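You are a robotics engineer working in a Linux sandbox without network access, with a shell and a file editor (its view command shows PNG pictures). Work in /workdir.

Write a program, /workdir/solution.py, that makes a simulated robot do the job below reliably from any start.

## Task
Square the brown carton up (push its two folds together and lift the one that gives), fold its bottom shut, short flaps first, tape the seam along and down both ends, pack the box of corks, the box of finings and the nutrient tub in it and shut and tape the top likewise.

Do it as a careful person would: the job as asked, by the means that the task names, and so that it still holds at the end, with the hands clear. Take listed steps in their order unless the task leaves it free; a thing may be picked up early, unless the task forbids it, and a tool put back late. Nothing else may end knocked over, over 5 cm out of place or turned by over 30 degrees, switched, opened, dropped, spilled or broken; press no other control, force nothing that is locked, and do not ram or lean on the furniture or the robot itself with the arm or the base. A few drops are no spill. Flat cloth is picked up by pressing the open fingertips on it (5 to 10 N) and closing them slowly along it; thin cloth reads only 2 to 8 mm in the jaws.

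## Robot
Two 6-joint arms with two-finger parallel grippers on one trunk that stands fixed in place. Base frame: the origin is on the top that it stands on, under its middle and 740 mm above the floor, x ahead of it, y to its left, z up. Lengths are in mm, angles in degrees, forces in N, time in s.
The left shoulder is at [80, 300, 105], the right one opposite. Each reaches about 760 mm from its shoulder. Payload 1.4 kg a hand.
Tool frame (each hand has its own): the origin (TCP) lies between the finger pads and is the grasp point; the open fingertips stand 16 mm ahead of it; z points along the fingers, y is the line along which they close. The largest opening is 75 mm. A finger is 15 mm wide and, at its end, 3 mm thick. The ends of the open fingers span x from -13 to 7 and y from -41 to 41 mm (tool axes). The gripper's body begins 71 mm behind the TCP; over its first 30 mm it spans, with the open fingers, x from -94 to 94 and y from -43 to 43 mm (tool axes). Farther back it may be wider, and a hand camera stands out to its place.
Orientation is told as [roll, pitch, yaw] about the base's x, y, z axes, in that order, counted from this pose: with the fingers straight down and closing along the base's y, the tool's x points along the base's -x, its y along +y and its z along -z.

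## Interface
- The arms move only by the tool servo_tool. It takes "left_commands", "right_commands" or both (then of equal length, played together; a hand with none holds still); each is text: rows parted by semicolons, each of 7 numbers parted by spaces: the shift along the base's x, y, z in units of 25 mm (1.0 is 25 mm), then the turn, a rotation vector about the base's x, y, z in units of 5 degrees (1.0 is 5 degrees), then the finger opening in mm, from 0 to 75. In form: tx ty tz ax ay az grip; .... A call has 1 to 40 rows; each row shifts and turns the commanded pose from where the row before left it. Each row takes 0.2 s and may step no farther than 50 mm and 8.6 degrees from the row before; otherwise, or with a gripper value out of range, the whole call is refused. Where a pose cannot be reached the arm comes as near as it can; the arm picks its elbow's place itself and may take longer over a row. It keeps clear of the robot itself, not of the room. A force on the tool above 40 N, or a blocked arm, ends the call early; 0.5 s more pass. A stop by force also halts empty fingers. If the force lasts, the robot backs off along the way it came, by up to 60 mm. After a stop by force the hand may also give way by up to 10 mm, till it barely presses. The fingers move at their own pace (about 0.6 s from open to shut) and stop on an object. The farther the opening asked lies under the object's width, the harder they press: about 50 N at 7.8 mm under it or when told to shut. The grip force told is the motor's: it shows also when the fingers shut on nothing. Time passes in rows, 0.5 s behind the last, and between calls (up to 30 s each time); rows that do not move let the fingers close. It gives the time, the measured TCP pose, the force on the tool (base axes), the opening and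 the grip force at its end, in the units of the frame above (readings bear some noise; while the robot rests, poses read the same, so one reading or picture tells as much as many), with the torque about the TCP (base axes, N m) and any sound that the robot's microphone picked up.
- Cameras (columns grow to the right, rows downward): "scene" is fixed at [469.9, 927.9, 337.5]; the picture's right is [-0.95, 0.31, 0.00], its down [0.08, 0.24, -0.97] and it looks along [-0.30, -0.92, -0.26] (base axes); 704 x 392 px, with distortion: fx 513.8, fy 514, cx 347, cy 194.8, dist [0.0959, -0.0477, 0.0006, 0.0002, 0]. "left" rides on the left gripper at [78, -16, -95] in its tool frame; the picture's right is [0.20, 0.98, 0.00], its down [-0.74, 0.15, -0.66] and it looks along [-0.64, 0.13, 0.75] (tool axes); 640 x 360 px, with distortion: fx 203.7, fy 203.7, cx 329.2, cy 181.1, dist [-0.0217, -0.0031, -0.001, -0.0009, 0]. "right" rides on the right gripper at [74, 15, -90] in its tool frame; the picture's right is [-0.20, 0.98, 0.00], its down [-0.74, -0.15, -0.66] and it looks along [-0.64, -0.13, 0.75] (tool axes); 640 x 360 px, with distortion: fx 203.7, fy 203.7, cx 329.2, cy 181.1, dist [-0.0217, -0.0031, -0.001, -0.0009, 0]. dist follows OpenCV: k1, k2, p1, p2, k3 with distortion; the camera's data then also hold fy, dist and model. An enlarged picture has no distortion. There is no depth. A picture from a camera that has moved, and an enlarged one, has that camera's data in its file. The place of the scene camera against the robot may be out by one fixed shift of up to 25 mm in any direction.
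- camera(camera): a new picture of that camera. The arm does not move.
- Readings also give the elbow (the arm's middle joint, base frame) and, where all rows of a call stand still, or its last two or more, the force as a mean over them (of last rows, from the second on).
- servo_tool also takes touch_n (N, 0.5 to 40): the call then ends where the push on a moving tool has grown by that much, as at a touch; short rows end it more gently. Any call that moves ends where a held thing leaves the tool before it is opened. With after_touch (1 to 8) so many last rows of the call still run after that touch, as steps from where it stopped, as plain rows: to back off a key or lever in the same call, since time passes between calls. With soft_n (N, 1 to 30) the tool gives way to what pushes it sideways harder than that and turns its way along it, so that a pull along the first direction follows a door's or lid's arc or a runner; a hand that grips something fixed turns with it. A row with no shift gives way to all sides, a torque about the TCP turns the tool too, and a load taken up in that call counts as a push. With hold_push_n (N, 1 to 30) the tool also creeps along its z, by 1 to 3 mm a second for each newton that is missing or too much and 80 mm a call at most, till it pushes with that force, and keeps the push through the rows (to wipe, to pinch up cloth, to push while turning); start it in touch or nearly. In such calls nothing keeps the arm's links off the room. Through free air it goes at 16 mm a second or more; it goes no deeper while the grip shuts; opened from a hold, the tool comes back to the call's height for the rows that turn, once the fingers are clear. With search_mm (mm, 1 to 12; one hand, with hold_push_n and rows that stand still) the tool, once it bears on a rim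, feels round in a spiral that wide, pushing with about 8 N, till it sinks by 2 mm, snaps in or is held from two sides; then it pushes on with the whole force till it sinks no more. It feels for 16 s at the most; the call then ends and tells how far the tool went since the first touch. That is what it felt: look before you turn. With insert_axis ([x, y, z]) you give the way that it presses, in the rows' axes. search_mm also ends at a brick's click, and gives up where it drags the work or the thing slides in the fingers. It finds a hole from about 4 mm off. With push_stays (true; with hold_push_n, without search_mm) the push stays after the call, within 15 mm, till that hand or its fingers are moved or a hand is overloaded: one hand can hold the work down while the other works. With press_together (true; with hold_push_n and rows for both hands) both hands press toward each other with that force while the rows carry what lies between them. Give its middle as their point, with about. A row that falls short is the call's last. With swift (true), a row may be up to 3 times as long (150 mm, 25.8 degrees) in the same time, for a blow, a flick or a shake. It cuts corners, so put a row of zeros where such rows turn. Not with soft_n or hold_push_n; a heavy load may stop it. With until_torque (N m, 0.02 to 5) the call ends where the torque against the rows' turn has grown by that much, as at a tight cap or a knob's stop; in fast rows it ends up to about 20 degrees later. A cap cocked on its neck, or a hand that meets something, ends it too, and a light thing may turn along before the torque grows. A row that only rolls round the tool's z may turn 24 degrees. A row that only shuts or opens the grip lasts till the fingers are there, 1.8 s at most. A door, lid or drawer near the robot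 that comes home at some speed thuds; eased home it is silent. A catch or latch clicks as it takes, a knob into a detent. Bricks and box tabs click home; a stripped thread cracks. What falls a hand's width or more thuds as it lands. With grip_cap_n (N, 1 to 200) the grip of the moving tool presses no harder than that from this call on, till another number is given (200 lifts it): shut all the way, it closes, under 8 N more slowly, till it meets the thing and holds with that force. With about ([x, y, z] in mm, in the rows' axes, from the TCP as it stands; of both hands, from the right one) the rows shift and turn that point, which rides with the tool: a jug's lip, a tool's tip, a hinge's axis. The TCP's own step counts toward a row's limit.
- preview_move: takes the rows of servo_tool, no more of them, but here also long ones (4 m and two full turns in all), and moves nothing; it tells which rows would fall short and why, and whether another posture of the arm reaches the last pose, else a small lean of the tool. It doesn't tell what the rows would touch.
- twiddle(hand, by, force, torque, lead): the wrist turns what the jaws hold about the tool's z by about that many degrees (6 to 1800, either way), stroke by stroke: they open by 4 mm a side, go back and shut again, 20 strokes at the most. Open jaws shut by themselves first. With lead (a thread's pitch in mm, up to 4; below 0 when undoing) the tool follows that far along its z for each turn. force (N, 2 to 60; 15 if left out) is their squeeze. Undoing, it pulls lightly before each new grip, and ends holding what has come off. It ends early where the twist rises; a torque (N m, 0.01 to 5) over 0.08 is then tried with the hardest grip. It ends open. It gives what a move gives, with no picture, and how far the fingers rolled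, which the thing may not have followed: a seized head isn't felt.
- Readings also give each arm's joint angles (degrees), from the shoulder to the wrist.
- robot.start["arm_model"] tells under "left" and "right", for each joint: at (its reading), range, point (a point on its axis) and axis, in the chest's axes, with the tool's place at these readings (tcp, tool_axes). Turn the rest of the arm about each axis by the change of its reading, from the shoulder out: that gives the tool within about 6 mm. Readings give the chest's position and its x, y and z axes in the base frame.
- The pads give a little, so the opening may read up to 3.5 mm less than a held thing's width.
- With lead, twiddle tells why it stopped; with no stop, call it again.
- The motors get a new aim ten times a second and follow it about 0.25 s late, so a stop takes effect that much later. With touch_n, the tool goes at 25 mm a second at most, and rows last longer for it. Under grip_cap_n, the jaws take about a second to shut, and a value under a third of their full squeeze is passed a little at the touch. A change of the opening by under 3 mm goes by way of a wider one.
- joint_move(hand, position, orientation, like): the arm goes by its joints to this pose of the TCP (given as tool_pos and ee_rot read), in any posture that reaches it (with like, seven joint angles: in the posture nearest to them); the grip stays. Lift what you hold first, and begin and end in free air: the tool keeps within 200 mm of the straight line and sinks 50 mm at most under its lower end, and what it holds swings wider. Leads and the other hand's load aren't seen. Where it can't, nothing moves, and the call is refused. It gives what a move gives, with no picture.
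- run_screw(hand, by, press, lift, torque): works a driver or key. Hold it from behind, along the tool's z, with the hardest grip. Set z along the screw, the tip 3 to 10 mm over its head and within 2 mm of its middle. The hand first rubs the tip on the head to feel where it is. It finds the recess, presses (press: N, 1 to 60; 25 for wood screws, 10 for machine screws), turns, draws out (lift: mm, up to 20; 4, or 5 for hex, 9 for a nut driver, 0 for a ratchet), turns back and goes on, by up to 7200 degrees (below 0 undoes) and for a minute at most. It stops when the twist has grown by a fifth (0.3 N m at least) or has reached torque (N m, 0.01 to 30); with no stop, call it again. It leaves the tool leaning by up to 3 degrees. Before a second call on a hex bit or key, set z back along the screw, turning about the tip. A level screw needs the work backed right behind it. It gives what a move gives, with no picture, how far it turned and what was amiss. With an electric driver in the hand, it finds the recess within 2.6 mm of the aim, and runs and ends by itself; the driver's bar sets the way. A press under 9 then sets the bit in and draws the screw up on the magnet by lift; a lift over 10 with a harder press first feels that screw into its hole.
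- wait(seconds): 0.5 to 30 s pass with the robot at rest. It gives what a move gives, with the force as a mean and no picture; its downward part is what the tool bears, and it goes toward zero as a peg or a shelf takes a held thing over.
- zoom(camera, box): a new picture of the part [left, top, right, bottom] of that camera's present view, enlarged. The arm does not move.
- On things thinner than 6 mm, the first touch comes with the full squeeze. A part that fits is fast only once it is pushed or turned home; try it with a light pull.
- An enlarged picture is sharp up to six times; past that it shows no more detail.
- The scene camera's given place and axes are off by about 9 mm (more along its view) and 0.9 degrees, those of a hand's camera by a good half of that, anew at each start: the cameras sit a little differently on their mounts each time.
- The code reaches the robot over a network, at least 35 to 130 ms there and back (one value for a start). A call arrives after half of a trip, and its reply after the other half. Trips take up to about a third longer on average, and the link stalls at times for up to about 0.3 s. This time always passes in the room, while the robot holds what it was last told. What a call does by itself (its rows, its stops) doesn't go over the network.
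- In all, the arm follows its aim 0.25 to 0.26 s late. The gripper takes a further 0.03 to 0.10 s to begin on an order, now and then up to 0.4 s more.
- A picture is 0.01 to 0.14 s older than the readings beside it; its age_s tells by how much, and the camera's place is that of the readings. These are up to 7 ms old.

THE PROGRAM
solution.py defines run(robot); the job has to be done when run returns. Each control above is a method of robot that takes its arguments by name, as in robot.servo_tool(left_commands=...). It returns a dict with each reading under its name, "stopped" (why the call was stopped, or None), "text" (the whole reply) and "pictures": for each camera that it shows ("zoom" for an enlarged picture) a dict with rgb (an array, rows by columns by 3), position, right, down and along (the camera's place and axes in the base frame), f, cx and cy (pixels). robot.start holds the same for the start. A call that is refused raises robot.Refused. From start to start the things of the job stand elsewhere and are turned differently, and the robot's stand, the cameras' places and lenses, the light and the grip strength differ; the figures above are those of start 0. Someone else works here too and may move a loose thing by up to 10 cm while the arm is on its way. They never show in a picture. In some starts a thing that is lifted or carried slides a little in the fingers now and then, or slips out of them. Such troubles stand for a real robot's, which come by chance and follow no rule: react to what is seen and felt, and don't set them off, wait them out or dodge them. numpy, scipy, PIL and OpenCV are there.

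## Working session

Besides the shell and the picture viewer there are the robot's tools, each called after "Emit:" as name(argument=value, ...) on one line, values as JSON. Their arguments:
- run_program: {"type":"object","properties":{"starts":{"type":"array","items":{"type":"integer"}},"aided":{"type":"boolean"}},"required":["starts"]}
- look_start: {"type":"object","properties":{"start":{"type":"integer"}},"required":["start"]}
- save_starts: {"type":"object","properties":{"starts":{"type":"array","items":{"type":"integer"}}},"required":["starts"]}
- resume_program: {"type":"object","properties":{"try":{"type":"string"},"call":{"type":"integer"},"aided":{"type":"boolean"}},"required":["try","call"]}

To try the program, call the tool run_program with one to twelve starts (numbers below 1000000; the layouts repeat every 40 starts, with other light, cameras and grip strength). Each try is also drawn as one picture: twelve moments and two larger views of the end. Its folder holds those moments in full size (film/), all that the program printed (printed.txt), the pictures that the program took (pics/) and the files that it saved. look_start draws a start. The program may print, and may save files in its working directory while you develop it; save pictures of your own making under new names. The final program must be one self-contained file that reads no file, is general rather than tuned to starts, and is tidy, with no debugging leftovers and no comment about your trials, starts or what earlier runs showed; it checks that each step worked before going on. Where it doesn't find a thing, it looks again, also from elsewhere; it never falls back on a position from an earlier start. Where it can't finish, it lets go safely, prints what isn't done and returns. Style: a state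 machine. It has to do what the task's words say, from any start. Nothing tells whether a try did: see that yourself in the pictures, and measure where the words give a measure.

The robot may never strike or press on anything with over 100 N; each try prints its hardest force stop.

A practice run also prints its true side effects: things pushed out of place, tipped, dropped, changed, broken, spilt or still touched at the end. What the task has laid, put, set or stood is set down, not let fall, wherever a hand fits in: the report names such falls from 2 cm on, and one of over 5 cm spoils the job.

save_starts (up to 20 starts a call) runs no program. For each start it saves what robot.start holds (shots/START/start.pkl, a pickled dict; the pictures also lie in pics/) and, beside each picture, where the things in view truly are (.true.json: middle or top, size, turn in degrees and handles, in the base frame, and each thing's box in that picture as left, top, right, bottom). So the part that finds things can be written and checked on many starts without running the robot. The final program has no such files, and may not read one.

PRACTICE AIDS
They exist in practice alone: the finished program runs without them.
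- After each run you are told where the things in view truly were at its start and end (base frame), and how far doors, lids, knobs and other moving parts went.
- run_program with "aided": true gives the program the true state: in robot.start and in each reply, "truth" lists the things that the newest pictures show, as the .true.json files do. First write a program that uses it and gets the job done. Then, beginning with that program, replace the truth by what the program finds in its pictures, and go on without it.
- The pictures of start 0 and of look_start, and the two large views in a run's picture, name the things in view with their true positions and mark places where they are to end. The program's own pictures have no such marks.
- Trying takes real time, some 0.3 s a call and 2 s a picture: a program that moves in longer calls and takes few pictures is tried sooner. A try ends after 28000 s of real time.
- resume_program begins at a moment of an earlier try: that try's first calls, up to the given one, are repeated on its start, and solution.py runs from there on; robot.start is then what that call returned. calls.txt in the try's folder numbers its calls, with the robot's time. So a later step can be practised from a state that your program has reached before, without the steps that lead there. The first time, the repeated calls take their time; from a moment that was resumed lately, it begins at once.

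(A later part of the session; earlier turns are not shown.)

```bash
cd /workdir && sed -n 1,340p p/5_job.py
```

```text
# --------------------------------------------------------------------------------------------
# The job
# --------------------------------------------------------------------------------------------

SURVEY_POSTURES = {
    'left': [(40, -5, 10, 70, -25, -60), (48, -29, 24, 58, -56, -103), (55, 5, 0, 75, -45, -100),
             (13, -19, 6, 81, -50, -108), (2, -35, 38, 53, -40, -96), (-7, -34, 38, 69, -45, -93),
             (-6, -21, 13, 85, -44, -87), (0, 6, 3, 65, -49, -105), (-40, 4, -4, 72, -26, -107),
             (-36, -2, 11, 51, -18, -101), (-35, -6, 26, 36, -62, -72), (-21, -4, 5, 83, -46, -22),
             (-69, 27, -28, 78, 58, 80), (-55, 8, 10, 70, 53, 106), (-67, -26, 14, 82, 26, 106),
             (-19, -18, 8, 68, 41, 107), (15, -10, 15, 70, 35, 95)],
    'right': [(-20, 0, 10, 60, 15, 30), (-30, 0, 5, 78, 42, 90), (-11, -7, 17, 74, 39, 85),
              (11, -31, 30, 64, 36, 92), (9, -2, 22, 39, 60, 85), (20, -5, 5, 52, 29, 111),
              (19, 40, -53, 80, 69, 87), (28, 10, 4, 67, 39, 81), (28, -11, 11, 77, 45, 95),
              (21, -3, 7, 73, 24, 73), (37, 13, -20, 82, 10, 73), (35, -2, -11, 83, 41, 54),
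              (50, 19, -16, 80, 24, 24), (42, -21, -2, 80, -4, -81), (65, 9, 8, 65, -51, -98),
              (52, -31, 29, 63, -47, -99)]}
EYES = {'left': (vec(160, 220, 370), vec(370, 250, 330)),
        'right': (vec(150, -150, 360), vec(370, -230, 330))}
END_EYES = {'left': (vec(330, 250, 360), vec(560, 290, 250)),
            'right': (vec(330, -230, 350), vec(70, -150, 280))}
RESTS = {'left': Goal(vec(300, 330, 220), tool(0, 55), 75),
         'right': Goal(vec(300, -300, 220), tool(0, 55), 75)}

# Where the carton is put for each step, so that both hands can reach it.
SQUARING = Frame((335, -28, BOARD_TOP), 24)
CROSSWISE = Frame((325, -8, STILTS_RIM), -75)
LENGTHWISE = Frame((326, 52, STILTS_RIM), 10)
PACKING = Frame((320, 45, UPRIGHT_RIM), 10)

# The work needs the room between these two lines for itself.
WORK_RIGHT, WORK_LEFT = -290, 385

GUN_GRASP = vec(-42, -17, -7)       # in the gun's frame
GUN_ROLLER = vec(140, -48.5, 0)
GUN_BALLS = [(80, -23, -7, 58), (150, 15, -7, 32), (182, 32, -7, 28), (-40, 0, -7, 20), (-95, 0, -7, 20)]
GUN_MASS = .37

# Ways into the carton as (x, y, height, tilt); the last point is where the thing is set down.
# They leave the far end empty, where the short flap has to be bent right over.
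BERTHS = {'end': [(-50, -5, 210, 0), (-55, 0, 160, 0), (-70, -5, 125, 0), (-76, -12, 90, 0)],
          'left': [(-15, -5, 200, 15), (-12, 15, 165, 18), (-5, 20, 135, 22), (10, 24, 110, 26),
                   (10, 26, 85, 26), (2, 26, 0, 26)],
          'middle': [(-15, -5, 200, 0), (-12, 0, 150, 0), (12, -8, 115, 0), (14, -12, 80, 0),
                     (2, -12, 0, 0)],
          'right': [(-15, 0, 200, -8), (-12, -10, 165, -14), (0, -18, 135, -18), (14, -22, 110, -22),
                    (14, -24, 80, -22), (4, -24, 0, -22)]}

Grasp = namedtuple('Grasp', 'merit goal width')


class Roller:
    """Steers the roller of the held tape gun in the frame of the shut carton's top."""

    def __init__(self, body, top):
        self.body, self.arm, self.top = body, body.left, top
        self.trim = ZERO

    def goal(self, place, lean, force=ZERO):
        R = self.top.R @ rot_y(lean) @ tool(-90, 0)
        return Goal(self.top(*place) - R @ self.arm.contact, R, None, self.top.along(*force))

    def where(self):
        return self.top.local(self.arm.where(self.arm.contact))

    def to(self, x, z, lean, push=0, press=0, within=8):
        """Goes to a point of the seam's plane, and makes up for drag where it exerts no force."""
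        free = vec(abs(push) < 1.5, 1, press < 1.5)
        for _ in range(6):
            self.body.go(left=self.goal(vec(x, 0, z) + self.trim, lean, vec(push, 0, -press)), step=5)
            miss = (vec(x, 0, z) - self.where()) * free
            self.trim = np.clip(self.trim + .6 * miss, -25, 25)
            if np.abs(miss).max() < within:
                return self.where()
        raise Trouble('the roller of the tape gun is stuck')

    def ease(self, x, z, lean, press=0):
        """Takes the force off, and with it what has been added to make up for drag."""
        self.trim = self.trim * (0, 1, 0)
        self.body.go(left=self.goal(vec(x, 0, z) + self.trim, lean, -press * UP), step=5)

    def find_wall(self, expected, touch):
        """Shifts the frame after a carton that has been felt off its place."""
        self.top = Frame(self.top(touch[0] - expected, 0, 0), self.top.yaw)


class Job:
    """A state machine: each state is a method that does its step and returns the next state."""

    def __init__(self, robot):
        self.body = Body(robot)
        self.left, self.right = self.body.arms
        self.sight = Sight()
        self.board = None
        self.items = {}
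        self.gun = self.gun_home = self.roller = None
        self.carton, self.opening, self.flaps = None, 0, {}
        self.packed = {}
        self.done = []

    def run(self):
        state = self.survey
        while state:
            state = self.enter(state)

    def enter(self, state):
        return state()

    # ---- Knowing where things are ----

    def note_item(self, name, box):
        self.items[name] = self.body.obstacles[name] = box

    def note_gun(self, gun):
        self.gun = gun
        self.body.obstacles['gun'] = Box(gun.origin, vec(308, 126, 58), gun.R)

    def note_lying(self, carton, opening):
        self.carton, self.opening = carton, opening
        shift, height = WIDTH * cos(opening), WIDTH * sin(opening) + 10
        self.body.obstacles['carton'] = Box(carton(0, shift / 2, height / 2),
                                            vec(252, 228 + abs(shift), height), carton.R)

    def note_erect(self, carton, above_rim=FLAP):
        self.carton = carton
        top = carton.origin[2] + above_rim
        self.body.obstacles['carton'] = Box(vec(*carton.origin[:2], top / 2), vec(228, 158, top), carton.R)

    def inspect(self, target, arms=None, eyes=EYES):
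        """Pictures of the working area from all round."""
        arms, views = arms or self.body.arms, []
        for eye in range(2):
            for arm in arms:
                self.body.face(arm, eyes[arm.name][eye], target)
            self.body.wait(.5)
            views += [self.body.picture(arm) for arm in arms]
        return views

    def confirm(self, *arms):
        [self.body.picture(arm) for arm in arms]

    def survey(self):
        views = []
        for arm in self.body.arms:
            for q in SURVEY_POSTURES[arm.name]:
                self.body.move(arm, Goal(*arm.pose(vec(*q)), 75))
                self.body.wait(.5)
                views.append(self.body.picture(arm))
        if not calibrate(self.body.arms, views):
            raise Trouble('the pictures of the two hands do not agree')
        self.board = self.sight.board(views)
        for name in ITEMS:
            self.note_item(name, self.sight.item(name, views))
        self.note_gun(self.sight.gun(views))
        self.note_lying(*self.sight.lying(views))
        return self.make_room

    # ---- Handling the three things ----

    def best_grasp(self, name, packing=False):
        """The way to take a thing from above that keeps farthest from its neighbours."""
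        arm, box = self.right, self.items[name]
        upright = np.abs(box.R[2]).argmax()
        down = -box.R[:, upright] * np.sign(box.R[2, upright])
        across, along = sorted((k for k in range(3) if k != upright), key=lambda k: box.size[k])
        width, reach = box.size[across], max(0, box.size[along] / 2 - 26)
        round_top = name == TUB and upright == 2
        rise = 6 if name == TUB and not round_top else box.size[upright] / 2 - 5
        level = np.c_[np.cross(box.R[:, across], down), box.R[:, across], down]
        arm.grip = min(75, width + 20)
        grasps = []
        for turn, lean, sway, offset in itertools.product(
                range(0, 360, 15 if round_top else 180),
                (0,) if packing else (0, -12, 12, -24, 24, -34, 34),
                (0,) if packing or round_top else (0, -9, 9),
                (reach,) if packing else {0, reach, -reach}):
            R = level @ rot_z(turn)
            goal = Goal(box.centre - R @ (offset, 0, rise), R @ rot_y(lean) @ rot_x(sway), arm.grip)
            q, margin = arm.joints_for(goal.p, goal.R)
            if margin > 4:
                gap = self.body.clearance(arm, q, (name,), table=False)[0]
                merit = (min(gap, 14) + .3 * min(margin, 12) - .15 * abs(lean) - .6 * abs(sway)
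                         - .1 * abs(offset) - .01 * abs(q[5]))
                grasps.append(Grasp(merit, goal, width))
        return max(grasps, key=lambda grasp: grasp.merit, default=Grasp(-np.inf, None, width))

    def above(self, arm, goal, height=70):
        return arm.leaning(goal.p + height * UP, goal.R, grip=goal.grip)

    def pick(self, name, packing=False):
        """Lifts a thing with the right hand. Returns how it lies in the tool frame."""
        body, arm = self.body, self.right
        for _ in range(4):
            before, grasp = self.items[name], self.best_grasp(name, packing)
            if grasp.goal is None:
                raise Trouble(f'the {name} is out of reach')
            body.move(arm, self.above(arm, grasp.goal._replace(grip=75)))
            body.wait(.5)
            self.note_item(name, self.sight.item(name, [body.picture(arm)], before))
            if norm(self.items[name].centre - before.centre) < 8:
                break
        else:
            raise Trouble(f'the {name} does not stay where it is')
        box = self.items[name]
        goal = grasp.goal._replace(p=grasp.goal.p + box.centre - before.centre)
        body.go(right=[self.above(arm, goal, 30), goal], step=10, hold=1)
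        p, R = arm.pose()
        body.go(right=Goal(grip=0), grip_cap_n=20)
        if abs(arm.width - grasp.width + 1) > 7:
            raise Trouble(f'the {name} is not in the fingers')
        held = Box((box.centre - p) @ R * (1, 0, 1), box.size, goal.R.T @ box.R)
        del body.obstacles[name]
        arm.held = [(*centre, grasp.width / 2 + 6) for centre in
                    held._replace(size=np.maximum(box.size - grasp.width, 0)).points()]
        body.go(right=self.above(arm, goal._replace(grip=0), 85), step=15)
        return held

    def parking_goal(self, name, held):
        """Where to set a held thing down: flat, in a row to the right of the working area."""
        arm = self.right
        axes = arm.R @ held.R
        upright = np.abs(axes[2]).argmax()
        up = axes[:, upright] * np.sign(axes[2, upright])
        axes = rot(np.degrees(np.cross(up, UP))) @ axes
        long = axes[:, max((k for k in range(3) if k != upright), key=lambda k: held.size[k])]
        others = [box for other, box in self.items.items() if other != name]
        board_end = self.board.points()[:, 1].min()
        for y in np.arange(WORK_RIGHT - 32, min(WORK_RIGHT - 55, board_end - 65), -10):
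            for x in range(215, 450, 5):
                options = []
                for turn in range(0, 360, 30 if name == TUB and upright == 2 else 180):
                    box = Box(vec(x, y, held.size[upright] / 2), held.size,
                              rot_z(turn - bearing(long)) @ axes)
                    edge = self.board._replace(size=self.board.size + 900 * UP).distance(box.points(3))
                    if edge.max() < -8:
                        box = box._replace(centre=box.centre + BOARD_TOP * UP)
                    elif edge.min() < 8:
                        continue
                    if min(other.distance(box.points(5)).min() for other in others) < 20:
                        continue
                    R = box.R @ held.R.T
                    goal = Goal(box.centre - R @ held.centre, R)
                    q, margin = arm.joints_for(goal.p, R)
                    if margin > 6 and self.body.clearance(arm, q, table=False)[0] > 10:
                        options.append((norm(q - arm.q), goal, box))
                if options:
                    return min(options, key=lambda option: option[0])[1:]
        raise Trouble(f'there is no room to set the {name} aside')

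    def make_room(self):
        in_the_way = [name for name, box in self.items.items() if box.points()[:, 1].max() > WORK_RIGHT + 12]
        if not in_the_way:
            return self.shift_gun if self.gun.origin[1] < WORK_LEFT else self.check_lying
        body, arm = self.body, self.right
        name = max(in_the_way, key=lambda name: min(8, self.best_grasp(name).merit))
        held = self.pick(name)
        goal, box = self.parking_goal(name, held)
        body.move(arm, self.above(arm, goal, 85))
        body.go(right=[self.above(arm, goal, 20), goal], step=10, hold=1)
        body.go(right=Goal(grip=min(75, arm.width + 16)))
        arm.let_go()
        body.go(right=self.above(arm, goal), step=15)
        self.note_item(name, box)
        return self.make_room

    # ---- Handling the tape gun ----

    def fetch_gun(self):
        body, arm = self.body, self.left
        for _ in range(4):
            before = self.gun
            body.move(arm, self.above(arm, Goal(before(*GUN_GRASP), tool(before.yaw + 180, 90), 75), 110))
            body.wait(.5)
            self.note_gun(self.sight.gun([body.picture(arm)], before))
            if self.gun.near(before, 12, 6):
                break
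        else:
            raise Trouble('the tape gun does not stay where it is')
        goal = Goal(self.gun(*GUN_GRASP), tool(self.gun.yaw + 180, 90), 56)
        body.go(left=[self.above(arm, goal, 40), goal], step=12, hold=1)
        body.go(left=Goal(grip=0))
        if not 16 < arm.width < 28:
            raise Trouble('the tape gun is not in the fingers')
        p, R = arm.pose()
        arm.contact = (self.gun(*GUN_ROLLER) - p) @ R
        arm.contact[1] = GUN_GRASP[1] - GUN_ROLLER[1]
        arm.mass, arm.mass_centre, arm.held = GUN_MASS, vec(50, 0, 0), GUN_BALLS
        del body.obstacles['gun']
        body.go(left=self.above(arm, goal._replace(grip=0), 100), step=15)
        body.picture(arm)

    def lay_gun(self, place):
        body, arm = self.body, self.left
        goal = Goal(place(*GUN_GRASP), tool(place.yaw + 180, 90))
        body.move(arm, self.above(arm, goal, 80))
        body.go(left=goal, step=10, hold=1)
        arm.let_go()
        body.go(left=goal)
        body.go(left=Goal(grip=56))
        body.go(left=self.above(arm, goal, 100))
        self.note_gun(place)

    def shift_gun(self):
        self.fetch_gun()
        self.gun_home = self.gun
        x, _, z = self.gun.origin
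        y = min(WORK_LEFT + 20, self.board.points()[:, 1].max() - 38)
        self.lay_gun(Frame((x, y, z), self.gun.yaw))
        return self.check_lying

    # ---- Squaring the carton up ----

    def check_lying(self):
        views = self.inspect(self.body.obstacles['carton'].centre)
        self.note_lying(*self.sight.lying(views, self.carton, self.opening))
        if self.opening > 70:
            return self.stand_up
        return self.square_up if self.carton.near(SQUARING, 16, 5) else self.drag

    def drag(self):
        """Slides the flat carton toward its place under a fingertip of each hand."""
        body, start = self.body, self.carton
        turn = np.clip(wrap(SQUARING.yaw - start.yaw), -50, 50)
        middle, end = Frame(start(0, WIDTH / 2, 0), start.yaw), SQUARING(0, WIDTH / 2, 0)
        across = rot_z(-start.yaw - turn / 2) @ (0, 1, 0)
        spot = across * min(145, 95 / max(abs(across[0]), .1))

        def place(share, side):
            return middle.toward(Frame(end, start.yaw + turn), share)(*spot * side)

        def hands(share, height=0, press=0, pull=0, extra=(ZERO, ZERO)):
            return [arm.leaning(place(share, arm.side) + more + (9 + height) * UP, tool(-25 * arm.side, 85),
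                                FINGERTIP, 0,
                                pull * unit(place(share + .01, arm.side) - place(share, arm.side)) - press * UP)
                    for arm, more in zip(body.arms, extra)]

        for arm, goal in zip(body.arms, hands(0, 50)):
            body.move(arm, goal)
        self.confirm(*body.arms)
        body.go_both([hands(0), hands(0, 0, 6)], step=15)
```

```bash
cd /workdir && sed -n 340,680p p/5_job.py
```

```text
        body.go_both([hands(0), hands(0, 0, 6)], step=15)
        grips = [arm.where() - place(0, arm.side) for arm in body.arms]
        body.go_both([hands(share, 0, 6, 2.5) for share in (.1, .25, .5, .75, 1)], step=14, hold=1)
        lags = [(place(1, arm.side) + grip - arm.where()) * (1, 1, 0) for arm, grip in zip(body.arms, grips)]
        body.go(*hands(1, 0, 6, 2.5, np.clip(lags, -25, 25)), step=8, hold=1)
        rests = [(arm.where() - place(1, arm.side)) * (1, 1, 0) for arm in body.arms]
        body.go_both([hands(1, height, extra=rests) for height in (0, 15, 70)], step=14)
        self.note_lying(Frame(Frame(end, start.yaw + turn)(0, -WIDTH / 2, 0), start.yaw + turn), 0)
        return self.check_lying

    def square_up(self):
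        """Pushes the folds together, lifts the one that gives, and bends it past square."""
        body, carton = self.body, self.carton
        stop = tool(min(carton.yaw + 90, 102), 31, 90)

        def pusher(y, z, pitch, force=0):
            return tip(carton(0, y, z), tool(carton.yaw - 90, pitch), 60, carton.along(0, -force, 0))

        def hands(angle, force, pitch=58):
            return (pusher(121 + WIDTH * cos(angle) + 2 * sin(angle), 142 * sin(angle) - 4, pitch, force),
                    tip(carton(0, -116, 0), stop, 0, carton.along(0, .9 * force, -3)))

        body.move(self.right, tip(carton(0, -130, 50), stop, 0))
        body.move(self.left, pusher(280, 50, 60))
        self.confirm(*body.arms)
        body.go(pusher(280, 3, 60), tip(carton(0, -125, -1), stop), step=15, hold=1)
        for angle, force in ((2, 3), (2.5, 10), (3, 17), (4.5, 23), (7, 25), (12, 24), (18, 18), (28, 11),
                             (45, 6)):
            body.go(*hands(angle, force), step=6)
        body.go_both([hands(65, 3, 50), hands(90, 3, 45), hands(115, 3, 45), hands(133, 3, 45)], step=10)
        body.wait(5)
        body.go(left=[hands(angle, 0, 45)[0] for angle in (115, 100, 85, 70)],
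                right=[tip(carton(0, -116, 0), stop)] * 3 + [tip(carton(0, -145, 40), stop)], step=15)
        self.note_lying(carton, 87)
        return self.check_lying

    def stand_up(self):
        """Takes the tube by its upper bottom flap and stands it on its top flaps."""
        body, arm, carton = self.body, self.left, self.carton
        p = carton(112, 32 + WIDTH * cos(self.opening), WIDTH * sin(self.opening) + 6)
        for slant in range(55, 71, 5):
            R = tool(carton.yaw + 180 + slant, 0, -90)
            if abs(arm.inverse(p, R)[4]) < 72:
                break
        body.move(self.right, RESTS['right'])
        body.move(arm, Goal(p + carton.along(42, 10, 0), R, 44))
        self.confirm(*body.arms)
        body.go(left=Goal(p, R), step=12, hold=1)
        body.go(left=Goal(grip=0))
        end, way = CROSSWISE(-32, -77, 62), []
        for share in np.linspace(0, 1, 10):
            place, tilt = p + (end - p) * share, 90 * share
            place[2] = BOARD_TOP + 8 + 239 * sin(tilt) + (p[2] - BOARD_TOP) * cos(tilt)
            yaw = carton.yaw + (CROSSWISE.yaw + 90 - carton.yaw) * share
            way.append(Goal(place, rot_z(yaw) @ rot_y(-tilt) @ carton.R.T @ R))
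        arm.mass = .09
        body.go(left=way, step=15, turn_step=5)
        arm.let_go()
        body.go(left=Goal(end), step=5)
        body.go(left=Goal(grip=44))
        body.go(left=Goal(CROSSWISE(-60, -77, 108), tool(CROSSWISE.yaw, 18)))
        self.note_erect(CROSSWISE)
        return self.check_bottom

    # ---- Shutting the bottom ----

    def check_bottom(self):
        carton, self.flaps = self.sight.erect(self.inspect(self.carton(0, 0, -30)), self.carton)
        self.note_erect(carton)
        if min(self.flaps['near'], self.flaps['far']) < 83:
            return self.fold_bottom_shorts
        return self.fold_bottom_longs if carton.near(LENGTHWISE, 20, 7) else self.turn_lengthwise

    def fold_bottom_shorts(self):
        """Bends both short flaps so far in that they spring back to level."""
        body, carton = self.body, self.carton

        def hands(x, z, pitch):
            return (tip(carton(-x, 0, z), tool(carton.yaw + 10, pitch), 0),
                    tip(carton(x, 0, z), tool(carton.yaw + 155, pitch), 0))

        for arm, goal in zip(body.arms, hands(140, 62, 40)):
            body.move(arm, goal)
        self.confirm(*body.arms)
        body.go_both([hands(*point) for point in (
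            (118, 60, 40), (100, 56, 42), (80, 45, 45), (65, 20, 48), (62, -5, 50), (66, -28, 55),
            (82, -48, 62), (100, -50, 66))], step=10)
        body.wait(8)
        body.go_both([hands(66, -20, 55), hands(90, 50, 42), hands(150, 70, 35)], step=15)
        return self.check_bottom

    def turn_lengthwise(self):
        """Turns the standing carton by a long flap."""
        body, start, end = self.body, self.carton, LENGTHWISE
        body.move(self.right, RESTS['right'])
        body.move(self.left, Goal(start(-50, 77, 110), tool(start.yaw, 22), 50))
        self.confirm(*body.arms)
        body.go(left=Goal(start(-20, 77, 60), tool(start.yaw, 30)), step=12, hold=1)
        body.go(left=Goal(grip=0))
        frames = [start.toward(end, share) for share in np.linspace(0, 1, 9)]
        body.go(left=[Goal(frame(-20, 77, 62), tool(frame.yaw, 30)) for frame in frames],
                step=12, turn_step=4, hold=1)
        body.go(left=Goal(grip=40))
        body.go(left=Goal(end(-40, 77, 105), tool(end.yaw, 18)))
        self.note_erect(end)
        return self.check_bottom

    def on_long_flap(self, arm, x, angle, force=None, gap=0, radius=64):
        """The goal that has a hand push the long flap on its side when that is folded by an angle."""
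        carton = self.carton
        force = min(1 + .3 * angle, 4 + .04 * angle) if force is None else force
        y, z = WIDTH / 2 - radius * sin(angle) + 4 * cos(angle) + gap, radius * cos(angle) + 8 * sin(angle)
        push = -force * carton.along(0, arm.side * cos(angle), sin(angle))
        if arm is self.left:
            return tip(carton(x, y + 3, z), tool(carton.yaw - 58, 21), 0, push)
        return tip(carton(x, -y - 26, z), tool(carton.yaw + 45, 33), 60, push)

    def straddle(self, left_x):
        """The open right hand takes over both long flaps, and the left hand leaves."""
        body, carton = self.body, self.carton
        self.right.contact = PAD
        R = tool(carton.yaw + 62, 35)
        body.go(right=[tip(carton(60, -45, 18), self.right.R), tip(carton(64, 0, 22), R, 75, -2 * UP),
                       tip(carton(64, 0, 8), R, 75, -4 * UP), tip(carton(64, 0, 8), R, 75, -13 * UP)],
                step=8, hold=1)
        body.go(left=[Goal(), tip(carton(left_x, 45, 25), self.left.R), tip(carton(left_x, 130, 50), self.left.R)],
                step=12)
        self.note_erect(carton, 10)

    def fold_bottom_longs(self):
        body, left, right = self.body, self.left, self.right
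        right.contact = vec(0, 31, 12)

        def hands(angle, force=None, gap=0):
            return (self.on_long_flap(left, 30, angle, force, gap),
                    self.on_long_flap(right, 55, angle, force, gap))

        for arm, goal in zip(body.arms, hands(0, 0, 25)):
            body.move(arm, goal)
        self.confirm(*body.arms)
        body.go_both([hands(angle) for angle in FOLDING] + [hands(90, 9)], step=4, hold=1)
        body.wait(3)
        body.go(left=tip(self.carton(15, 45, 8), left.R, 0, -9 * UP), step=8, hold=1)
        self.straddle(12)
        return self.take_gun

    # ---- Taping ----

    def take_gun(self):
        carton, self.flaps = self.sight.erect(self.inspect(self.carton(0, 0, -40), [self.left]),
                                              self.carton, shut=True)
        self.note_erect(carton, 10)
        self.fetch_gun()
        self.roller = Roller(self.body, Frame(carton(0, 0, 3), carton.yaw))
        return self.tape_near_end

    def tape_near_end(self):
        body, roller = self.body, self.roller
        body.go(right=Goal(force=-19 * UP))
        body.move(self.left, roller.goal(vec(-150, 0, 40), 20))
        body.go(left=roller.goal(vec(-142, 0, -55), 20), step=12)
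        roller.to(-140, -56, 20, within=4)
        body.picture(self.left)
        roller.to(-128, -56, 20)
        roller.to(-123, -56, 20, push=3)
        for z in (-56, -43, -29, -16):
            roller.to(-122, z, 20, push=6)
        roller.find_wall(-123, roller.to(-122, -12, 20, push=2))
        roller.to(-123, -2, 20, push=1.5)
        roller.to(-122, 11, 20, within=4)
        roller.to(-113, 15, 20, within=5)
        roller.to(-104, 15, 20, within=4)
        return self.tape_seam

    def tape_seam(self):
        """Once the roller bears on the seam, the right hand moves over to the carton's edge."""
        body, roller, top = self.body, self.roller, self.roller.top
        roller.to(-103, 9, 20, press=3)
        roller.to(-100, 9, 20, press=7)
        roller.to(-88, 9, 20, press=8)
        roller.to(-76, 9, 20, press=8)
        roller.ease(-72, 9, 16, press=4)
        lifted, beside = tool(top.yaw + 62, 28), tool(top.yaw + 80, 28)
        body.go(right=[tip(top(64, 0, 3), lifted), tip(top(70, -10, 25), lifted)], step=8, hold=2)
        body.go(right=[tip(top(50, -55, 25), beside, 60), tip(top(30, -58, 2), beside),
                       tip(top(30, -58, 0), beside, 60, -14 * UP)], step=10, hold=2)
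        for x in range(-58, 100, 25):
            roller.to(x, 9, 20 + .2 * max(x, 0), press=8, within=12)
        roller.to(100, 9, 46, press=7, within=6)
        roller.ease(106, 12, 52)
        return self.tape_far_end

    def tape_far_end(self):
        body, roller = self.body, self.roller
        body.go(right=Goal(force=-20 * UP))
        roller.to(122, 11, 56, within=6)
        roller.to(131, 1, 56, within=5)
        roller.to(129, -12, 56, within=4)
        roller.find_wall(123, roller.to(123, -12, 56, push=-3))
        for z in (-13, -27, -41, -54, -64):
            roller.to(122, z, 56, push=-7.5)
        last = 56
        for lean in (48, 42, 36):
            if 'snap' not in body.heard:
                roller.to(122, -62, lean, push=-7, within=14)
                last = lean
        roller.ease(126, -62, last)
        body.go(left=[roller.goal(vec(153, 0, -50), last), roller.goal(vec(156, 20, 38), 22)], step=12)
        return self.return_gun

    def return_gun(self):
        top, R = self.roller.top, self.right.R
        self.body.go(right=[Goal(), tip(top(30, -58, 25), R), tip(top(10, -150, 40), R)], step=12)
        self.lay_gun(self.gun_home if self.packed and self.gun_home else self.gun)
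        return self.check_tape

    def check_tape(self):
        views = self.inspect(self.carton(0, 0, -30), eyes=END_EYES)
        carton, self.flaps = self.sight.erect(views, self.carton, shut=True)
        self.note_erect(carton, 5)
        return self.finish if self.packed else self.turn_over

    # ---- Turning over and packing ----

    def turn_over(self):
        """Lifts the carton between the hands; the right one rolls it over, the left is the pivot."""
        body = self.body
        start = Frame(self.carton(0, 0, -55), self.carton.yaw)
        aloft, end = Frame((335, 40, 205), -8), Frame((*PACKING.origin[:2], 70), PACKING.yaw)

        def hands(frame, roll, force=7, gap=0, rise=0, heading=0, pitch=0):
            slope = 30 + pitch / 5
            return (tip(frame(0, 79 + gap + 7 * sin(slope), rise), tool(-75, slope), 0,
                        frame.along(0, -force, 0)),
                    tip(frame(0, -79 - gap - 26 * sin(pitch), rise), tool(frame.yaw + 90 + heading, pitch, roll),
                        50, frame.along(0, force, 0)))

        askew = dict(heading=-17, pitch=6)
        for arm, goal in zip(body.arms, hands(start, -90, 0, 25, **askew)):
            body.move(arm, goal)
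        self.confirm(*body.arms)
        body.go_both([hands(start, -90, 0, **askew), hands(start, -90, **askew)], step=8, hold=1)
        body.go_both([hands(start, -90, rise=20, **askew), hands(aloft, -90)], step=10, turn_step=4, hold=1)
        body.go_both([hands(aloft, roll) for roll in range(-60, 91, 30)], hold=1)
        body.go_both([hands(Frame(end(5, 0, 50), 2), 90, pitch=20), hands(end, 90, pitch=26)], step=10, hold=1)
        body.go_both([hands(end, 90, 0, pitch=26), hands(end, 90, 0, 30, 20, -10, 26)], step=10)
        self.note_erect(PACKING)
        return self.check_upright

    def check_upright(self):
        views = self.inspect(self.carton.origin)
        carton, self.flaps = self.sight.erect(views, self.carton)
        self.note_erect(carton)
        return self.pack if len(self.packed) < len(ITEMS) else self.fold_top

    def pack(self):
        body, arm, carton = self.body, self.right, self.carton
        tub_stands = abs(self.items[TUB].R[2, 2]) > .7
        name = next(name for name in ((TUB, CORKS, FININGS) if tub_stands else (FININGS, CORKS, TUB))
                    if name not in self.packed)
        body.move(self.left, RESTS['left'])
        held = self.pick(name, packing=True)
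        berth = ('left' if name == CORKS else 'end' if 'end' not in self.packed.values()
                 else 'middle' if arm.width < 42 else 'right')
        depth, forward = held.points()[:, 2].max(), held.points()[:, 0].max() if name != TUB else 25
        way = [arm.leaning(carton(-35, 0, FLAP + 35 + depth - held.centre[2]), tool(carton.yaw, 90), held.centre)]
        for x, y, z, tilt in BERTHS[berth]:
            lowest = FLOOR + 3 + depth * cos(tilt) + arm.width / 2 * abs(sin(tilt))
            place = carton(max(x, forward - 103), y, max(z, lowest) - UPRIGHT_RIM)
            way.append(arm.leaning(place, carton.R @ rot_x(tilt) @ tool(0, 90)))
        body.move(arm, way[0])
        body.go(right=way[1:], step=15, turn_step=4, hold=1)
        body.go(right=Goal(grip=min(75, arm.width + (20 if berth == 'left' else 13))))
        arm.let_go()
        body.go(right=way[-2::-1], step=20, turn_step=5)
        body.picture(arm)
        self.packed[name] = berth
        return self.pack if len(self.packed) < len(ITEMS) else self.check_upright

    # ---- Shutting the top ----

    def fold_top(self):
        """The far short flap is bent right over; the near one is held till a long flap covers it."""
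        body, left, right, carton = self.body, self.left, self.right, self.carton

        def hook(angle, force, gap=0, radius=55):
            out = vec(cos(angle), 0, sin(angle))
            place = vec(LENGTH / 2 - radius * sin(angle), 10, radius * cos(angle)) + (10 + gap) * out
            return left.leaning(carton(*place), tool(carton.yaw - 12, 68), FINGERTIP, 0,
                                -force * carton.along(*out))

        def push(angle, force, gap=0):
            out = vec(-cos(angle), 0, sin(angle))
            place = vec(42 * sin(angle) - LENGTH / 2, -22, 42 * cos(angle)) + (8 + gap) * out
            return tip(carton(*place), tool(carton.yaw + 25, 30), 0, -force * carton.along(*out))

        body.move(right, push(0, 0, 20))
        body.move(left, hook(0, 0, 12, 100))
        self.confirm(*body.arms)
        body.go(left=hook(0, 0, 22), step=12)
        for angle in (0, 10, 20, 35, 50, 65, 80, 95, 110):
            force = min(1 + .2 * angle, 4)
            body.go(hook(angle, force), push(angle, 1.2 * force), step=8, hold=1)
        right.contact = vec(7, 0, -20)
        body.go(right=Goal(force=-15 * UP))
        body.go(left=[hook(angle, 4) for angle in (125, 140, 153)], step=5, hold=1)
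        body.wait(6)
        body.go(left=[hook(125, 2), hook(95, 0), hook(90, 0, 30), hook(90, 0, 90)], step=15)
        body.picture(left)
        return self.fold_top_longs

    def fold_top_longs(self):
        body, left, right, carton = self.body, self.left, self.right, self.carton
        body.move(left, self.on_long_flap(left, -25, 0, 0, 25))
        body.go(left=[self.on_long_flap(left, -25, angle, radius=64 - .15 * angle) for angle in FOLDING]
                + [self.on_long_flap(left, -25, 90, 10, radius=50)], step=4, hold=1)
        body.wait(1.5)
        body.go(right=[Goal(), tip(carton(-80, -22, 25), right.R), tip(carton(-135, -40, 40), right.R)], step=12)
        right.contact = vec(0, 31, 12)
        body.move(right, self.on_long_flap(right, -3, 0, 0, 25))
        pushes = [self.on_long_flap(right, -3, angle) for angle in FOLDING] + [self.on_long_flap(right, -3, 90, 9)]
        body.go([Goal(force=goal.force * (-1, -1, 0) - 8 * UP) for goal in pushes], pushes, step=4, hold=1)
        body.wait(5)
        self.straddle(-25)
        return self.take_gun

    def finish(self):
        for arm in self.body.arms:
            self.body.move(arm, RESTS[arm.name])


def run(robot):
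    Job(robot).run()
```

```bash
cd /workdir && cat dev/dev.py build.py dry.py lib.py ev1.py ends.py ed.py mont.py; ls runs | tail -50; df -h . | tail -1
```

```text
# ======================= DEV ONLY =======================
import pickle, time, traceback, copy, sys, io
np.set_printoptions(precision=1, suppress=True, linewidth=200)
class D: entered=[]; key=ZERO; n=0; T={}; t=0; views=[]; states={}; track=[]; scene=None; state=''; job=None; looks=[]
def log(*a):
    with open('log.txt','a') as f: print(*a,file=f)
I=lambda v: ' '.join('%d'%round(x) for x in v)
_CL=('Job','Body','Arm','Frame','Sight','View','Roller'); _NT=('Box','Goal','Grasp')
class _P(pickle.Pickler):
    def persistent_id(s,o):
        if isinstance(o,type) and o.__name__ in _CL+_NT: return o.__name__
        if D.job and o is D.job.body.robot: return 'robot'
class _U(pickle.Unpickler):
    def persistent_load(s,k): return None if k=='robot' else globals()[k]
def dumps(o): f=io.BytesIO(); _P(f).dump(o); return f.getvalue()
def loads(b): return _U(io.BytesIO(b)).load()
def truths(r): return {t['name'].replace('brown carton ',''):t for t in r.get('truth') or []}
def key(r): return vec(*(r['left_tool_pos'] if 'left_tool_pos' in r else list(r['pictures'].values())[0]['position']))
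_call=Body.call
def call(s,control,**k):
    D.n+=1; r=_call(s,control,**k); D.key=key(r); D.last=truths(r); D.T.update(D.last); D.t=r.get('time',D.t); D.r=r if 'left_tool_pos' in r else D.r
    for l in r['text'].split('\n'):
        if not l.startswith(('time','left_','right_','chest','taken','stops so far','left joints allow','right joints allow','heard')) and 'times; it has' not in l and l.strip(): log('   >>',l[:250])
    return r
Body.call=call
def angles(T):
    o=[]
    for n,t in sorted(T.items()):
        if n=='back wall' or n=='right wall' and 'left wall' in T: continue
        if 'now' in t and abs(t['now'])>1.5: o.append(''.join(w[0] for w in n.split()[:2])+'=%d'%t['now'])
    try:
        p,R,a,c=truth_pose(T); o.append('C(%s) y%d'%(I(c if abs(R[2,0])>.5 else p),wrap(bearing(R[:,1]),180) if abs(R[2,0])>.5 else bearing(R[:,0])))
    except Exception: pass
    return ' '.join(o)
_play=Body.play
def play(s,paths,hold=0,**k):
    f=sys._getframe(1)
    while f.f_code.co_name in ('go','go_both','go_one','move','face','look','to','ease'): f=f.f_back
    tag='%s:%d'%(f.f_code.co_name,f.f_lineno)
    n=max(map(len,paths.values()))
    (X,r1),(Z,r2)=[a.balls(np.array([paths[a][min(i,len(paths[a])-1)][0] for i in range(n)]) if a in paths else a.q) for a in s.arms]
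    d=(norm(X[:,:,None]-Z[:,None],axis=-1)-r1[:,None]-r2).min(); w=' NEAR!%d'%d if d<5 else ''
    for a,path in paths.items():
        Q=np.array([x[0] for x in path]); M=np.minimum(Q-JOINT_MIN,JOINT_MAX-Q)
        if M.min()<2: w+=' IK!%s j%d %d'%(a.name[0],M.min(0).argmin()+1,M.min())
        B,r=a.balls(Q); z=(B[...,2]-r)[:,r>15].min()
        if z<4 and not a.held: w+=' LOW!%s%d'%(a.name[0],z)
        for name,box in list(s.obstacles.items())+list(enumerate(FURNITURE))[2:]:
            g=(box.distance(B)-r).min()
            if name!='carton' and g<3 and f.f_code.co_name not in ('pick','fetch_gun'): w+=' HIT!%s %s %d'%(a.name[0],name,g)
    try: _play(s,paths,hold,**k)
    finally:
        o=[]
        for a in s.arms:
            if a in paths:
                p,R=a.pose(); x=p+R@a.contact
                o.append('%s(%s) e(%s) r(%s) w%.1f'%(a.name[0].upper(),I(x),I(x-a.p-a.R@a.contact),I(turn_of(R@a.R.T)),a.width)+(' F(%s) f(%s)'%(I(a.force),I(D.r[a.name+'_wrist_force'])) if norm(a.force) else ''))
            if a in paths: D.track.append((tag,a.name,a.q,a.measured,a.drift,a.force,a.mass,a.inverse(*a.aim),a.weight_torque(a.q),paths[a][-1][0]-paths[a][max(-2,-len(paths[a]))][0],hold))
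        log(' ',D.n,tag,*o,'|',angles(D.last),s.heard[7:],w); keep()
def keep(): D.states[D.n]=dumps((D.job,D.state,{k:v for k,v in D.T.items() if k in ITEMS or k in ('red tape gun','packing board')},D.scene,{'key':D.key,**{k:v for k,v in D.r.items() if k not in ('pictures','truth','key','text','arm_model')}}))
Body.play=play
_picture=Body.picture
def picture(s,arm):
    v=_picture(s,arm); v.truth=D.last; v.n=D.n; v.state=D.state; D.views.append(v); return v
Body.picture=picture
def shot(job):
    c=D.scene
    if not SHOTS or c is None or job.carton is None: return
    d=job.body.obstacles['carton'].centre-c['position']; z=d@c['along']; u=c['cx']+c['f']*d@c['right']/z; v=c['cy']+c['f']*d@c['down']/z; w=min(350,c['f']*350/z); h=w*392/704
    u=np.clip(u,w,704-w); v=np.clip(v,h,392-h)
    r=job.body.call('zoom',camera='scene',box=[int(u-w),int(v-h),int(u+w),int(v+h)])
    if 'zoom' in r['pictures']:
        im=np.ascontiguousarray(np.array(r['pictures']['zoom']['rgb'],np.uint8)[...,::-1]); cv2.putText(im,'%d %s'%(D.n,D.state),(5,25),0,.9,(0,255,255),2); cv2.imwrite('z%04d.jpg'%D.n,im)
def flush():
    V=[]
    for v in D.views:
        w=View.__new__(View); w.__dict__={k:x for k,x in v.__dict__.items() if k not in('clear','tones','edges')}; w.rgb=cv2.imencode('.png',v.rgb)[1]; V.append(w)
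    open('data.pkl','wb').write(dumps(dict(views=V,states=D.states,track=D.track,arms=D.job.body.arms,looks=D.looks)))
_enter=Job.enter
def enter(s,state):
    D.state=state.__name__
    if D.state.startswith('check') or D.state in ('take_gun','return_gun','finish','fold_top_longs'): shot(s)
    keep(); D.entered.append(D.state); log('==',D.n,D.state,'t=%d'%D.t,'real %d'%(time.time()-D.t0))
    if D.state==STOP or len(D.entered)>MAXSTATES: return None
    return _enter(s,state)
Job.enter=enter
def truth_pose(T):
    a=T['left wall']['now'] if 'left wall' in T else T['right wall']['now'] if 'right wall' in T else 180-T['back wall']['now']
    d=vec(0,cos(a),sin(a)); n=vec(0,sin(a),-cos(a)); o=vec(0,0,2); M={'front':ZERO,'left':o+vec(0,-110,0)+75*d-2*n,'right':o+vec(0,110,0)+75*d+2*n,'back':2*o+150*d}; X=[]; Y=[]
    for k,t in T.items():
        w=k.split()
        if k=='brown carton': X.append(M['front']); Y.append(t['centre'])
        elif k=='inside': X.append(vec(44.5,0,77)); Y.append(t['top'])
        elif w[-1]=='wall': X.append(M[w[0]]); Y.append(t['centre'])
        elif w[-1]=='flap': X.append(M[w[0]]+vec((47 if w[0] in('left','right') else 50.5)*(1 if w[1]=='bottom' else -1),0,0)); Y.append(t['pivot'])
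    X=vec(*X); Y=vec(*Y); assert np.linalg.svd(X-X.mean(0))[1][1]>10
    R=Rotation.align_vectors(Y-Y.mean(0),X-X.mean(0))[0].as_matrix(); p=Y.mean(0)-R@X.mean(0)
    return p,R,a,p+R@(o+75*d)
def merged(views):
    T={}
    for v in views: T.update(v.truth)
    return T
class Truth:
    def board(s,views): t=merged(views)['packing board']; return Box(vec(*t['centre']),vec(*t['size']),rot_z(t['yaw']))
    def item(s,name,views,guess=None):
        t=merged(views).get(name) or D.T[name]; R=rot_z(t['yaw'])
        if t['tilt']>60: R=R@rot_x(90)
        return Box(vec(*t['centre']),ITEMS[name],R)
    def gun(s,views,guess=None): t=merged(views).get('red tape gun') or D.T['red tape gun']; return Frame(t['centre'],t['yaw'])
    def lying(s,views,guess=None,opening=0): p,R,a,c=truth_pose(merged(views)); return Frame((*p[:2],12),bearing(R[:,0])),a
    def erect(s,views,guess,shut=False):
        T=merged(views); p,R,a,c=truth_pose(T); F=Frame((*c[:2],guess.origin[2]),guess.yaw+wrap(bearing(R[:,1])-guess.yaw,180)); fl={}
        for k,t in T.items():
            if k.endswith('flap') and t['pivot'][2]>c[2]:
                x,y,_=F.local(vec(*t['pivot'])); fl[('far' if x>0 else 'near') if abs(x)>abs(y) else 'left' if y>0 else 'right']=t['now']
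        log('   erect',I(F.origin),'%.1f'%F.yaw,'z%d a%d'%(c[2],a),fl); return F,fl
for _k in TRUTH: setattr(Sight,_k,getattr(Truth,_k))
def run(robot):
    D.t0=time.time(); D.r=robot.start; D.last=truths(robot.start); D.T.update(D.last)
    if RESUME:
        def gap(r):
            x=loads(r[1]); k=x[4].get('key',x[3]['position']); return norm(vec(*k)-key(robot.start))
        n,blob,other=min(RESUME,key=gap)
        job,name,T,D.scene,D.r=loads(blob); D.n=n; D.T.update(T); job.body.robot=robot; D.job=job; D.key=key(robot.start)
        for k,v in Job(type('R',(),{'start':D.r})).__dict__.items(): job.__dict__.setdefault(k,v)
        first=getattr(job,other or name)
    else:
        D.job=job=Job(robot); D.scene={k:v for k,v in robot.start['pictures']['scene'].items() if k!='rgb'}; first=job.survey
    try:
        state=first
        while state: state=job.enter(state)
    except Exception as e:
        log('TROUBLE!',traceback.format_exc()[-900:] if not isinstance(e,Trouble) else e); print('FAILED in',D.state,e); D.state+='!'; shot(job)
    flush()
#!/usr/bin/env python3
"""build.py [final] [truth=a,b|all] [resume=RUN:CALL[:state]] [stop=state] [shots=0] [extra=file]"""
import sys,glob,pickle,io
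o=dict(a.split('=') if '=' in a else (a,1) for a in sys.argv[1:])
src=''.join(open(f).read() for f in sorted(glob.glob('/workdir/p/*.py')))
if 'final' not in o:
    tr=o.get('truth',''); tr=['board','item','gun','lying','erect'] if tr=='all' else [x for x in tr.split(',') if x]
    dev=open('/workdir/dev/dev.py').read(); res=None
    if 'resume' in o:
        G=dict(TRUTH=[]); exec(src+dev,G); res=[]
        for r in o['resume'].split(','):
            r=r.split(':'); res.append((int(r[1]),G['loads'](open('/workdir/runs/%s/data.pkl'%r[0],'rb').read())['states'][int(r[1])],r[2] if len(r)>2 else None))
    src+='\n\nTRUTH=%r; STOP=%r; SHOTS=%s; MAXSTATES=%s\nRESUME=%r\n'%(tr,o.get('stop'),o.get('shots',1),o.get('max',60),res)+dev+(open(o['extra']).read() if 'extra' in o else '')
open(o.get('out','/workdir/solution.py'),'w').write(src); compile(src,'solution.py','exec')
# kinematic dry run of solution.py on a start: arms go exactly where told, things are where expected
import os,pickle,sys,json
sys.path.insert(0,'/workdir'); os.chdir('/workdir'); from tr import things
s=sys.argv[1]; T={k.replace('brown carton ',''):v for k,v in things(s).items()}
src=open('/workdir/solution.py').read(); os.makedirs('/tmp/dry%s'%s,exist_ok=True); os.chdir('/tmp/dry%s'%s); open('log.txt','w'); exec(compile(src,'/workdir/solution.py','exec'))
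st=pickle.load(open('/workdir/shots/%s/start.pkl'%s,'rb')); st.update(text='',stopped=None)
class Fake:
    Refused=KeyError; start=st
    def __getattr__(s,n): return lambda **k: st
def read(a,r,_read=Arm.read):
    if not hasattr(a,'q'): return _read(a,r)
    a.measured=a.q
    if a.grip>0: a.width=a.grip
    elif not a.held:
        a.width=2; j=D.job
        for n,b in j.items.items():
            if b.distance(a.p)<3: a.width=np.abs(a.R[:,1]@b.R)@b.size if n!=TUB else 50
        if norm(j.gun(*GUN_GRASP)-a.p)<9: a.width=22
Arm.read=read; calibrate=lambda *a: True; flush=lambda:0
class V: truth=T
T.setdefault('packing board',dict(centre=[335,-13,6],size=[860,330,12],yaw=89)); bc=T['packing board']['centre']
T.setdefault('red tape gun',dict(centre=[bc[0],bc[1]+313,41],yaw=-176))
for n in ITEMS: T.setdefault(n,dict(centre=[170,bc[1]-300,40],yaw=80,tilt=0))
rng=np.random.default_rng(int(s)); J=float(sys.argv[2]) if len(sys.argv)>2 else 0
jit=lambda F: Frame(F.origin+J*vec(*rng.uniform(-10,10,2),0),F.yaw+J*rng.uniform(-4,4))
Sight.board=lambda s,v: Truth().board([V]); Sight.item=lambda s,n,v,g=None: g or Truth().item(n,[V]); Sight.gun=lambda s,v,g=None: g or Truth().gun([V])
Sight.lying=lambda s,v,g=None,o=0: (jit(g),o) if g else Truth().lying([V])
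def erect(s,v,g,shut=False):
    k=90*('fold_bottom_shorts' in D.entered); return jit(g),dict(near=k,far=k,left=90*shut,right=90*shut)
Sight.erect=erect
if os.path.exists('/workdir/dev/dryextra.py'): exec(open('/workdir/dev/dryextra.py').read())
run(Fake()); L=open('log.txt').read().split('\n')
print(s,'calls',D.n,D.state,'; '.join(l.split()[1]+l.split('|')[1].rstrip() if '|' in l else l for l in L if '!' in l)[:1500])
if 'Error' in L[-3]+L[-2]: print('\n'.join(L[-12:]))
import pickle,time,glob,sys,os
exec(compile(''.join(open(f).read() for f in sorted(glob.glob('/workdir/p/*.py'))),'all','exec')); TRUTH=[]; exec(open('/workdir/dev/dev.py').read())
class R0: start=pickle.load(open('/workdir/shots/11/start.pkl','rb'))
B=Body(R0)
def load(run):
    d=loads(open('/workdir/runs/%s/data.pkl'%run,'rb').read()); A={a.name:a for a in d['arms']}
    for v in d['views']: v.rgb=cv2.imdecode(v.rgb,1); v.place(A[v.hand])
    return d
def show(ims,cols=2,scale=1,out='/workdir/pics/a.png'):
    ims=[cv2.resize(np.clip(i if i.ndim==3 else np.dstack([i]*3),0,255).astype(np.uint8),None,fx=scale,fy=scale,interpolation=cv2.INTER_AREA if scale<1 else cv2.INTER_CUBIC) for i in ims]
    h=max(i.shape[0] for i in ims); w=max(i.shape[1] for i in ims); W=np.zeros((h*-(-len(ims)//cols),w*cols,3),np.uint8)
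    for k,i in enumerate(ims): W[k//cols*h:,k%cols*w:][:i.shape[0],:i.shape[1]]=i
    cv2.imwrite(out,W[...,::-1])
def rect(v,o,ex,ey,w,h,s=2):
    a,b=np.meshgrid(np.arange(-w/2,w/2,1/s),np.arange(-h/2,h/2,1/s)); P=o+a[...,None]*ex+b[...,None]*ey
    uv=v.project(P).astype(np.float32); return cv2.remap(v.rgb,uv[...,0],uv[...,1],cv2.INTER_CUBIC)
def groups(d):
    G=[]
    for v in d['views']:
        if G and G[-1][-1].state==v.state and v.n-G[-1][-1].n<=(7 if v.state[:5] in ("check","surve") else 3): G[-1].append(v)
        else: G.append([v])
    return G
def true_frame(vs,yaw=10):
    p,R,a,c=truth_pose(merged(vs)); return Frame((*c[:2],189 if c[2]>100 else 114.8),yaw+wrap(bearing(R[:,1])-yaw,180))
log=lambda *a:0
def runs(*pat): return sorted(os.path.basename(os.path.dirname(f)) for p in pat for f in glob.glob('/workdir/runs/%s*/data.pkl'%p))
def crop(v,c,size=70,px=100,im=None):
    d=unit(c-v.eye); ex=unit(np.cross(d,UP)); w=copy.copy(v); w.rgb=v.rgb if im is None else im
    return rect(w,c,ex,np.cross(d,ex),2*size,2*size,px/2/size)[:px,:px]
def seen(v,c,m=12):
    u,w=v.project(c).astype(int); return m<u<640-m and m<w<360-m and v.clear[w,u] and (c-v.eye)@v.R[:,2]>0
exec(open('/workdir/lib.py').read()); cv2.setNumThreads(1)
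W=sys.argv[1].split(',')
def one(r):
    V=[v for v in load(r)['views'] if v.state=='survey']; T=merged(V); S=Sight(); o=[r[9:].ljust(4)]; board=Truth().board(V); t=time.time()
    def rep(k,e,a):
        nonlocal t; o.append('%s(%s|%.1f) %.2f %ds'%(k,I(e),a,S.match.score,time.time()-t)); t=time.time()
    if 'b' in W: b=S.board(V); rep('B',(b.centre-board.centre)[:2],turn_of(b.R@board.R.T)[2])
    if 'i' in W:
        for n in ITEMS:
            b=S.item(n,V,board); g=Truth().item(n,V); rep(n.split()[-1][0],b.centre-g.centre,(wrap(bearing(b.R[:,0])-T[n]['yaw'],180) if n!=TUB else 0)); o.append('t%d'%(np.degrees(np.arccos(abs(b.R[2,2])))-T[n]['tilt']))
    if 'g' in W: b=S.gun(V); g=Truth().gun(V); rep('G',b.origin-g.origin,wrap(b.yaw-g.yaw))
    if 'f' in W: b=S.flat(V); g=Truth().lying(V)[0]; rep('F',(b.origin-g.origin)[:2],wrap(b.yaw-g.yaw))
    return ' '.join(o)
from multiprocessing import Pool
for x in Pool(2).imap(one,runs(*sys.argv[2:])): print(x,flush=True)
exec(open('/workdir/lib.py').read())
o=[]
for r in sorted(sum([glob.glob('/workdir/runs/'+a) for a in sys.argv[1:]],[])):
    r=r.split('/')[-1]
    for g in groups(load(r)):
        if g[0].state!='check_tape' or len(g)<4: continue
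        F=true_frame(g) if g[0].truth else g[0].found
        im=np.hstack([rect(g[3],F(-114,0,-50),UP,F.along(0,-1,0),110,100,1.3)*1.8,rect(g[0],F(0,0,3),F.along(1,0,0),F.along(0,-1,0),230,100,1.3)*1.1,rect(g[2],F(114,0,-50),-UP,F.along(0,-1,0),110,100,1.3)*1.5])
        im=np.clip(im,0,255).astype(np.uint8); cv2.putText(im,r[9:],(150,14),0,.5,(0,0,0)); im[:2]=0; im[:,:3]=0; o.append(im)
show(o,2)
def sub(f,*pairs):
    f='/workdir/'+f; s=open(f).read()
    for p in pairs:
        if len(p)==2: assert s.count(p[0])==1,(s.count(p[0]),p[0]); s=s.replace(*p)
        else: a=s.index(p[0]); b=s.index(p[1],a); s=s[:a]+p[2]+s[b:]
    open(f,'w').write(s)
import sys
from PIL import Image
# usage: mont.py out cols scale files...
out,cols,sc=sys.argv[1],int(sys.argv[2]),float(sys.argv[3]); fs=sys.argv[4:]
ims=[Image.open(f).convert('RGB') for f in fs]
ims=[i.resize((int(i.width*sc),int(i.height*sc)),Image.LANCZOS) for i in ims]
w=max(i.width for i in ims);h=max(i.height for i in ims)
W=Image.new('RGB',(w*cols,h*((len(ims)+cols-1)//cols)))
for k,i in enumerate(ims): W.paste(i,((k%cols)*w,(k//cols)*h))
W.save(out)
024_start11
025_start11
026_start11
027_start11
028_start11
029_start11
030_start11
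031_start11
032_start11
033_start11
034_start11
035_start11
036_start11
037_start11
038_start11
039_start11
040_start11
041_start11
042_start11
043_start11
044_start11
045_start11
046_start11
047_start11
048_start11
049_start11
050_start11
051_start11
052_start1
052_start3
052_start34
052_start7
053_start1
054_start3
055_start1
056_start1
057_start125
057_start172
057_start214
057_start256
057_start307
057_start356
057_start42
057_start84
058_start400
058_start448
058_start579
058_start626
058_start715
058_start799
/dev/vda        252G  3.0G   79G   4% /
```

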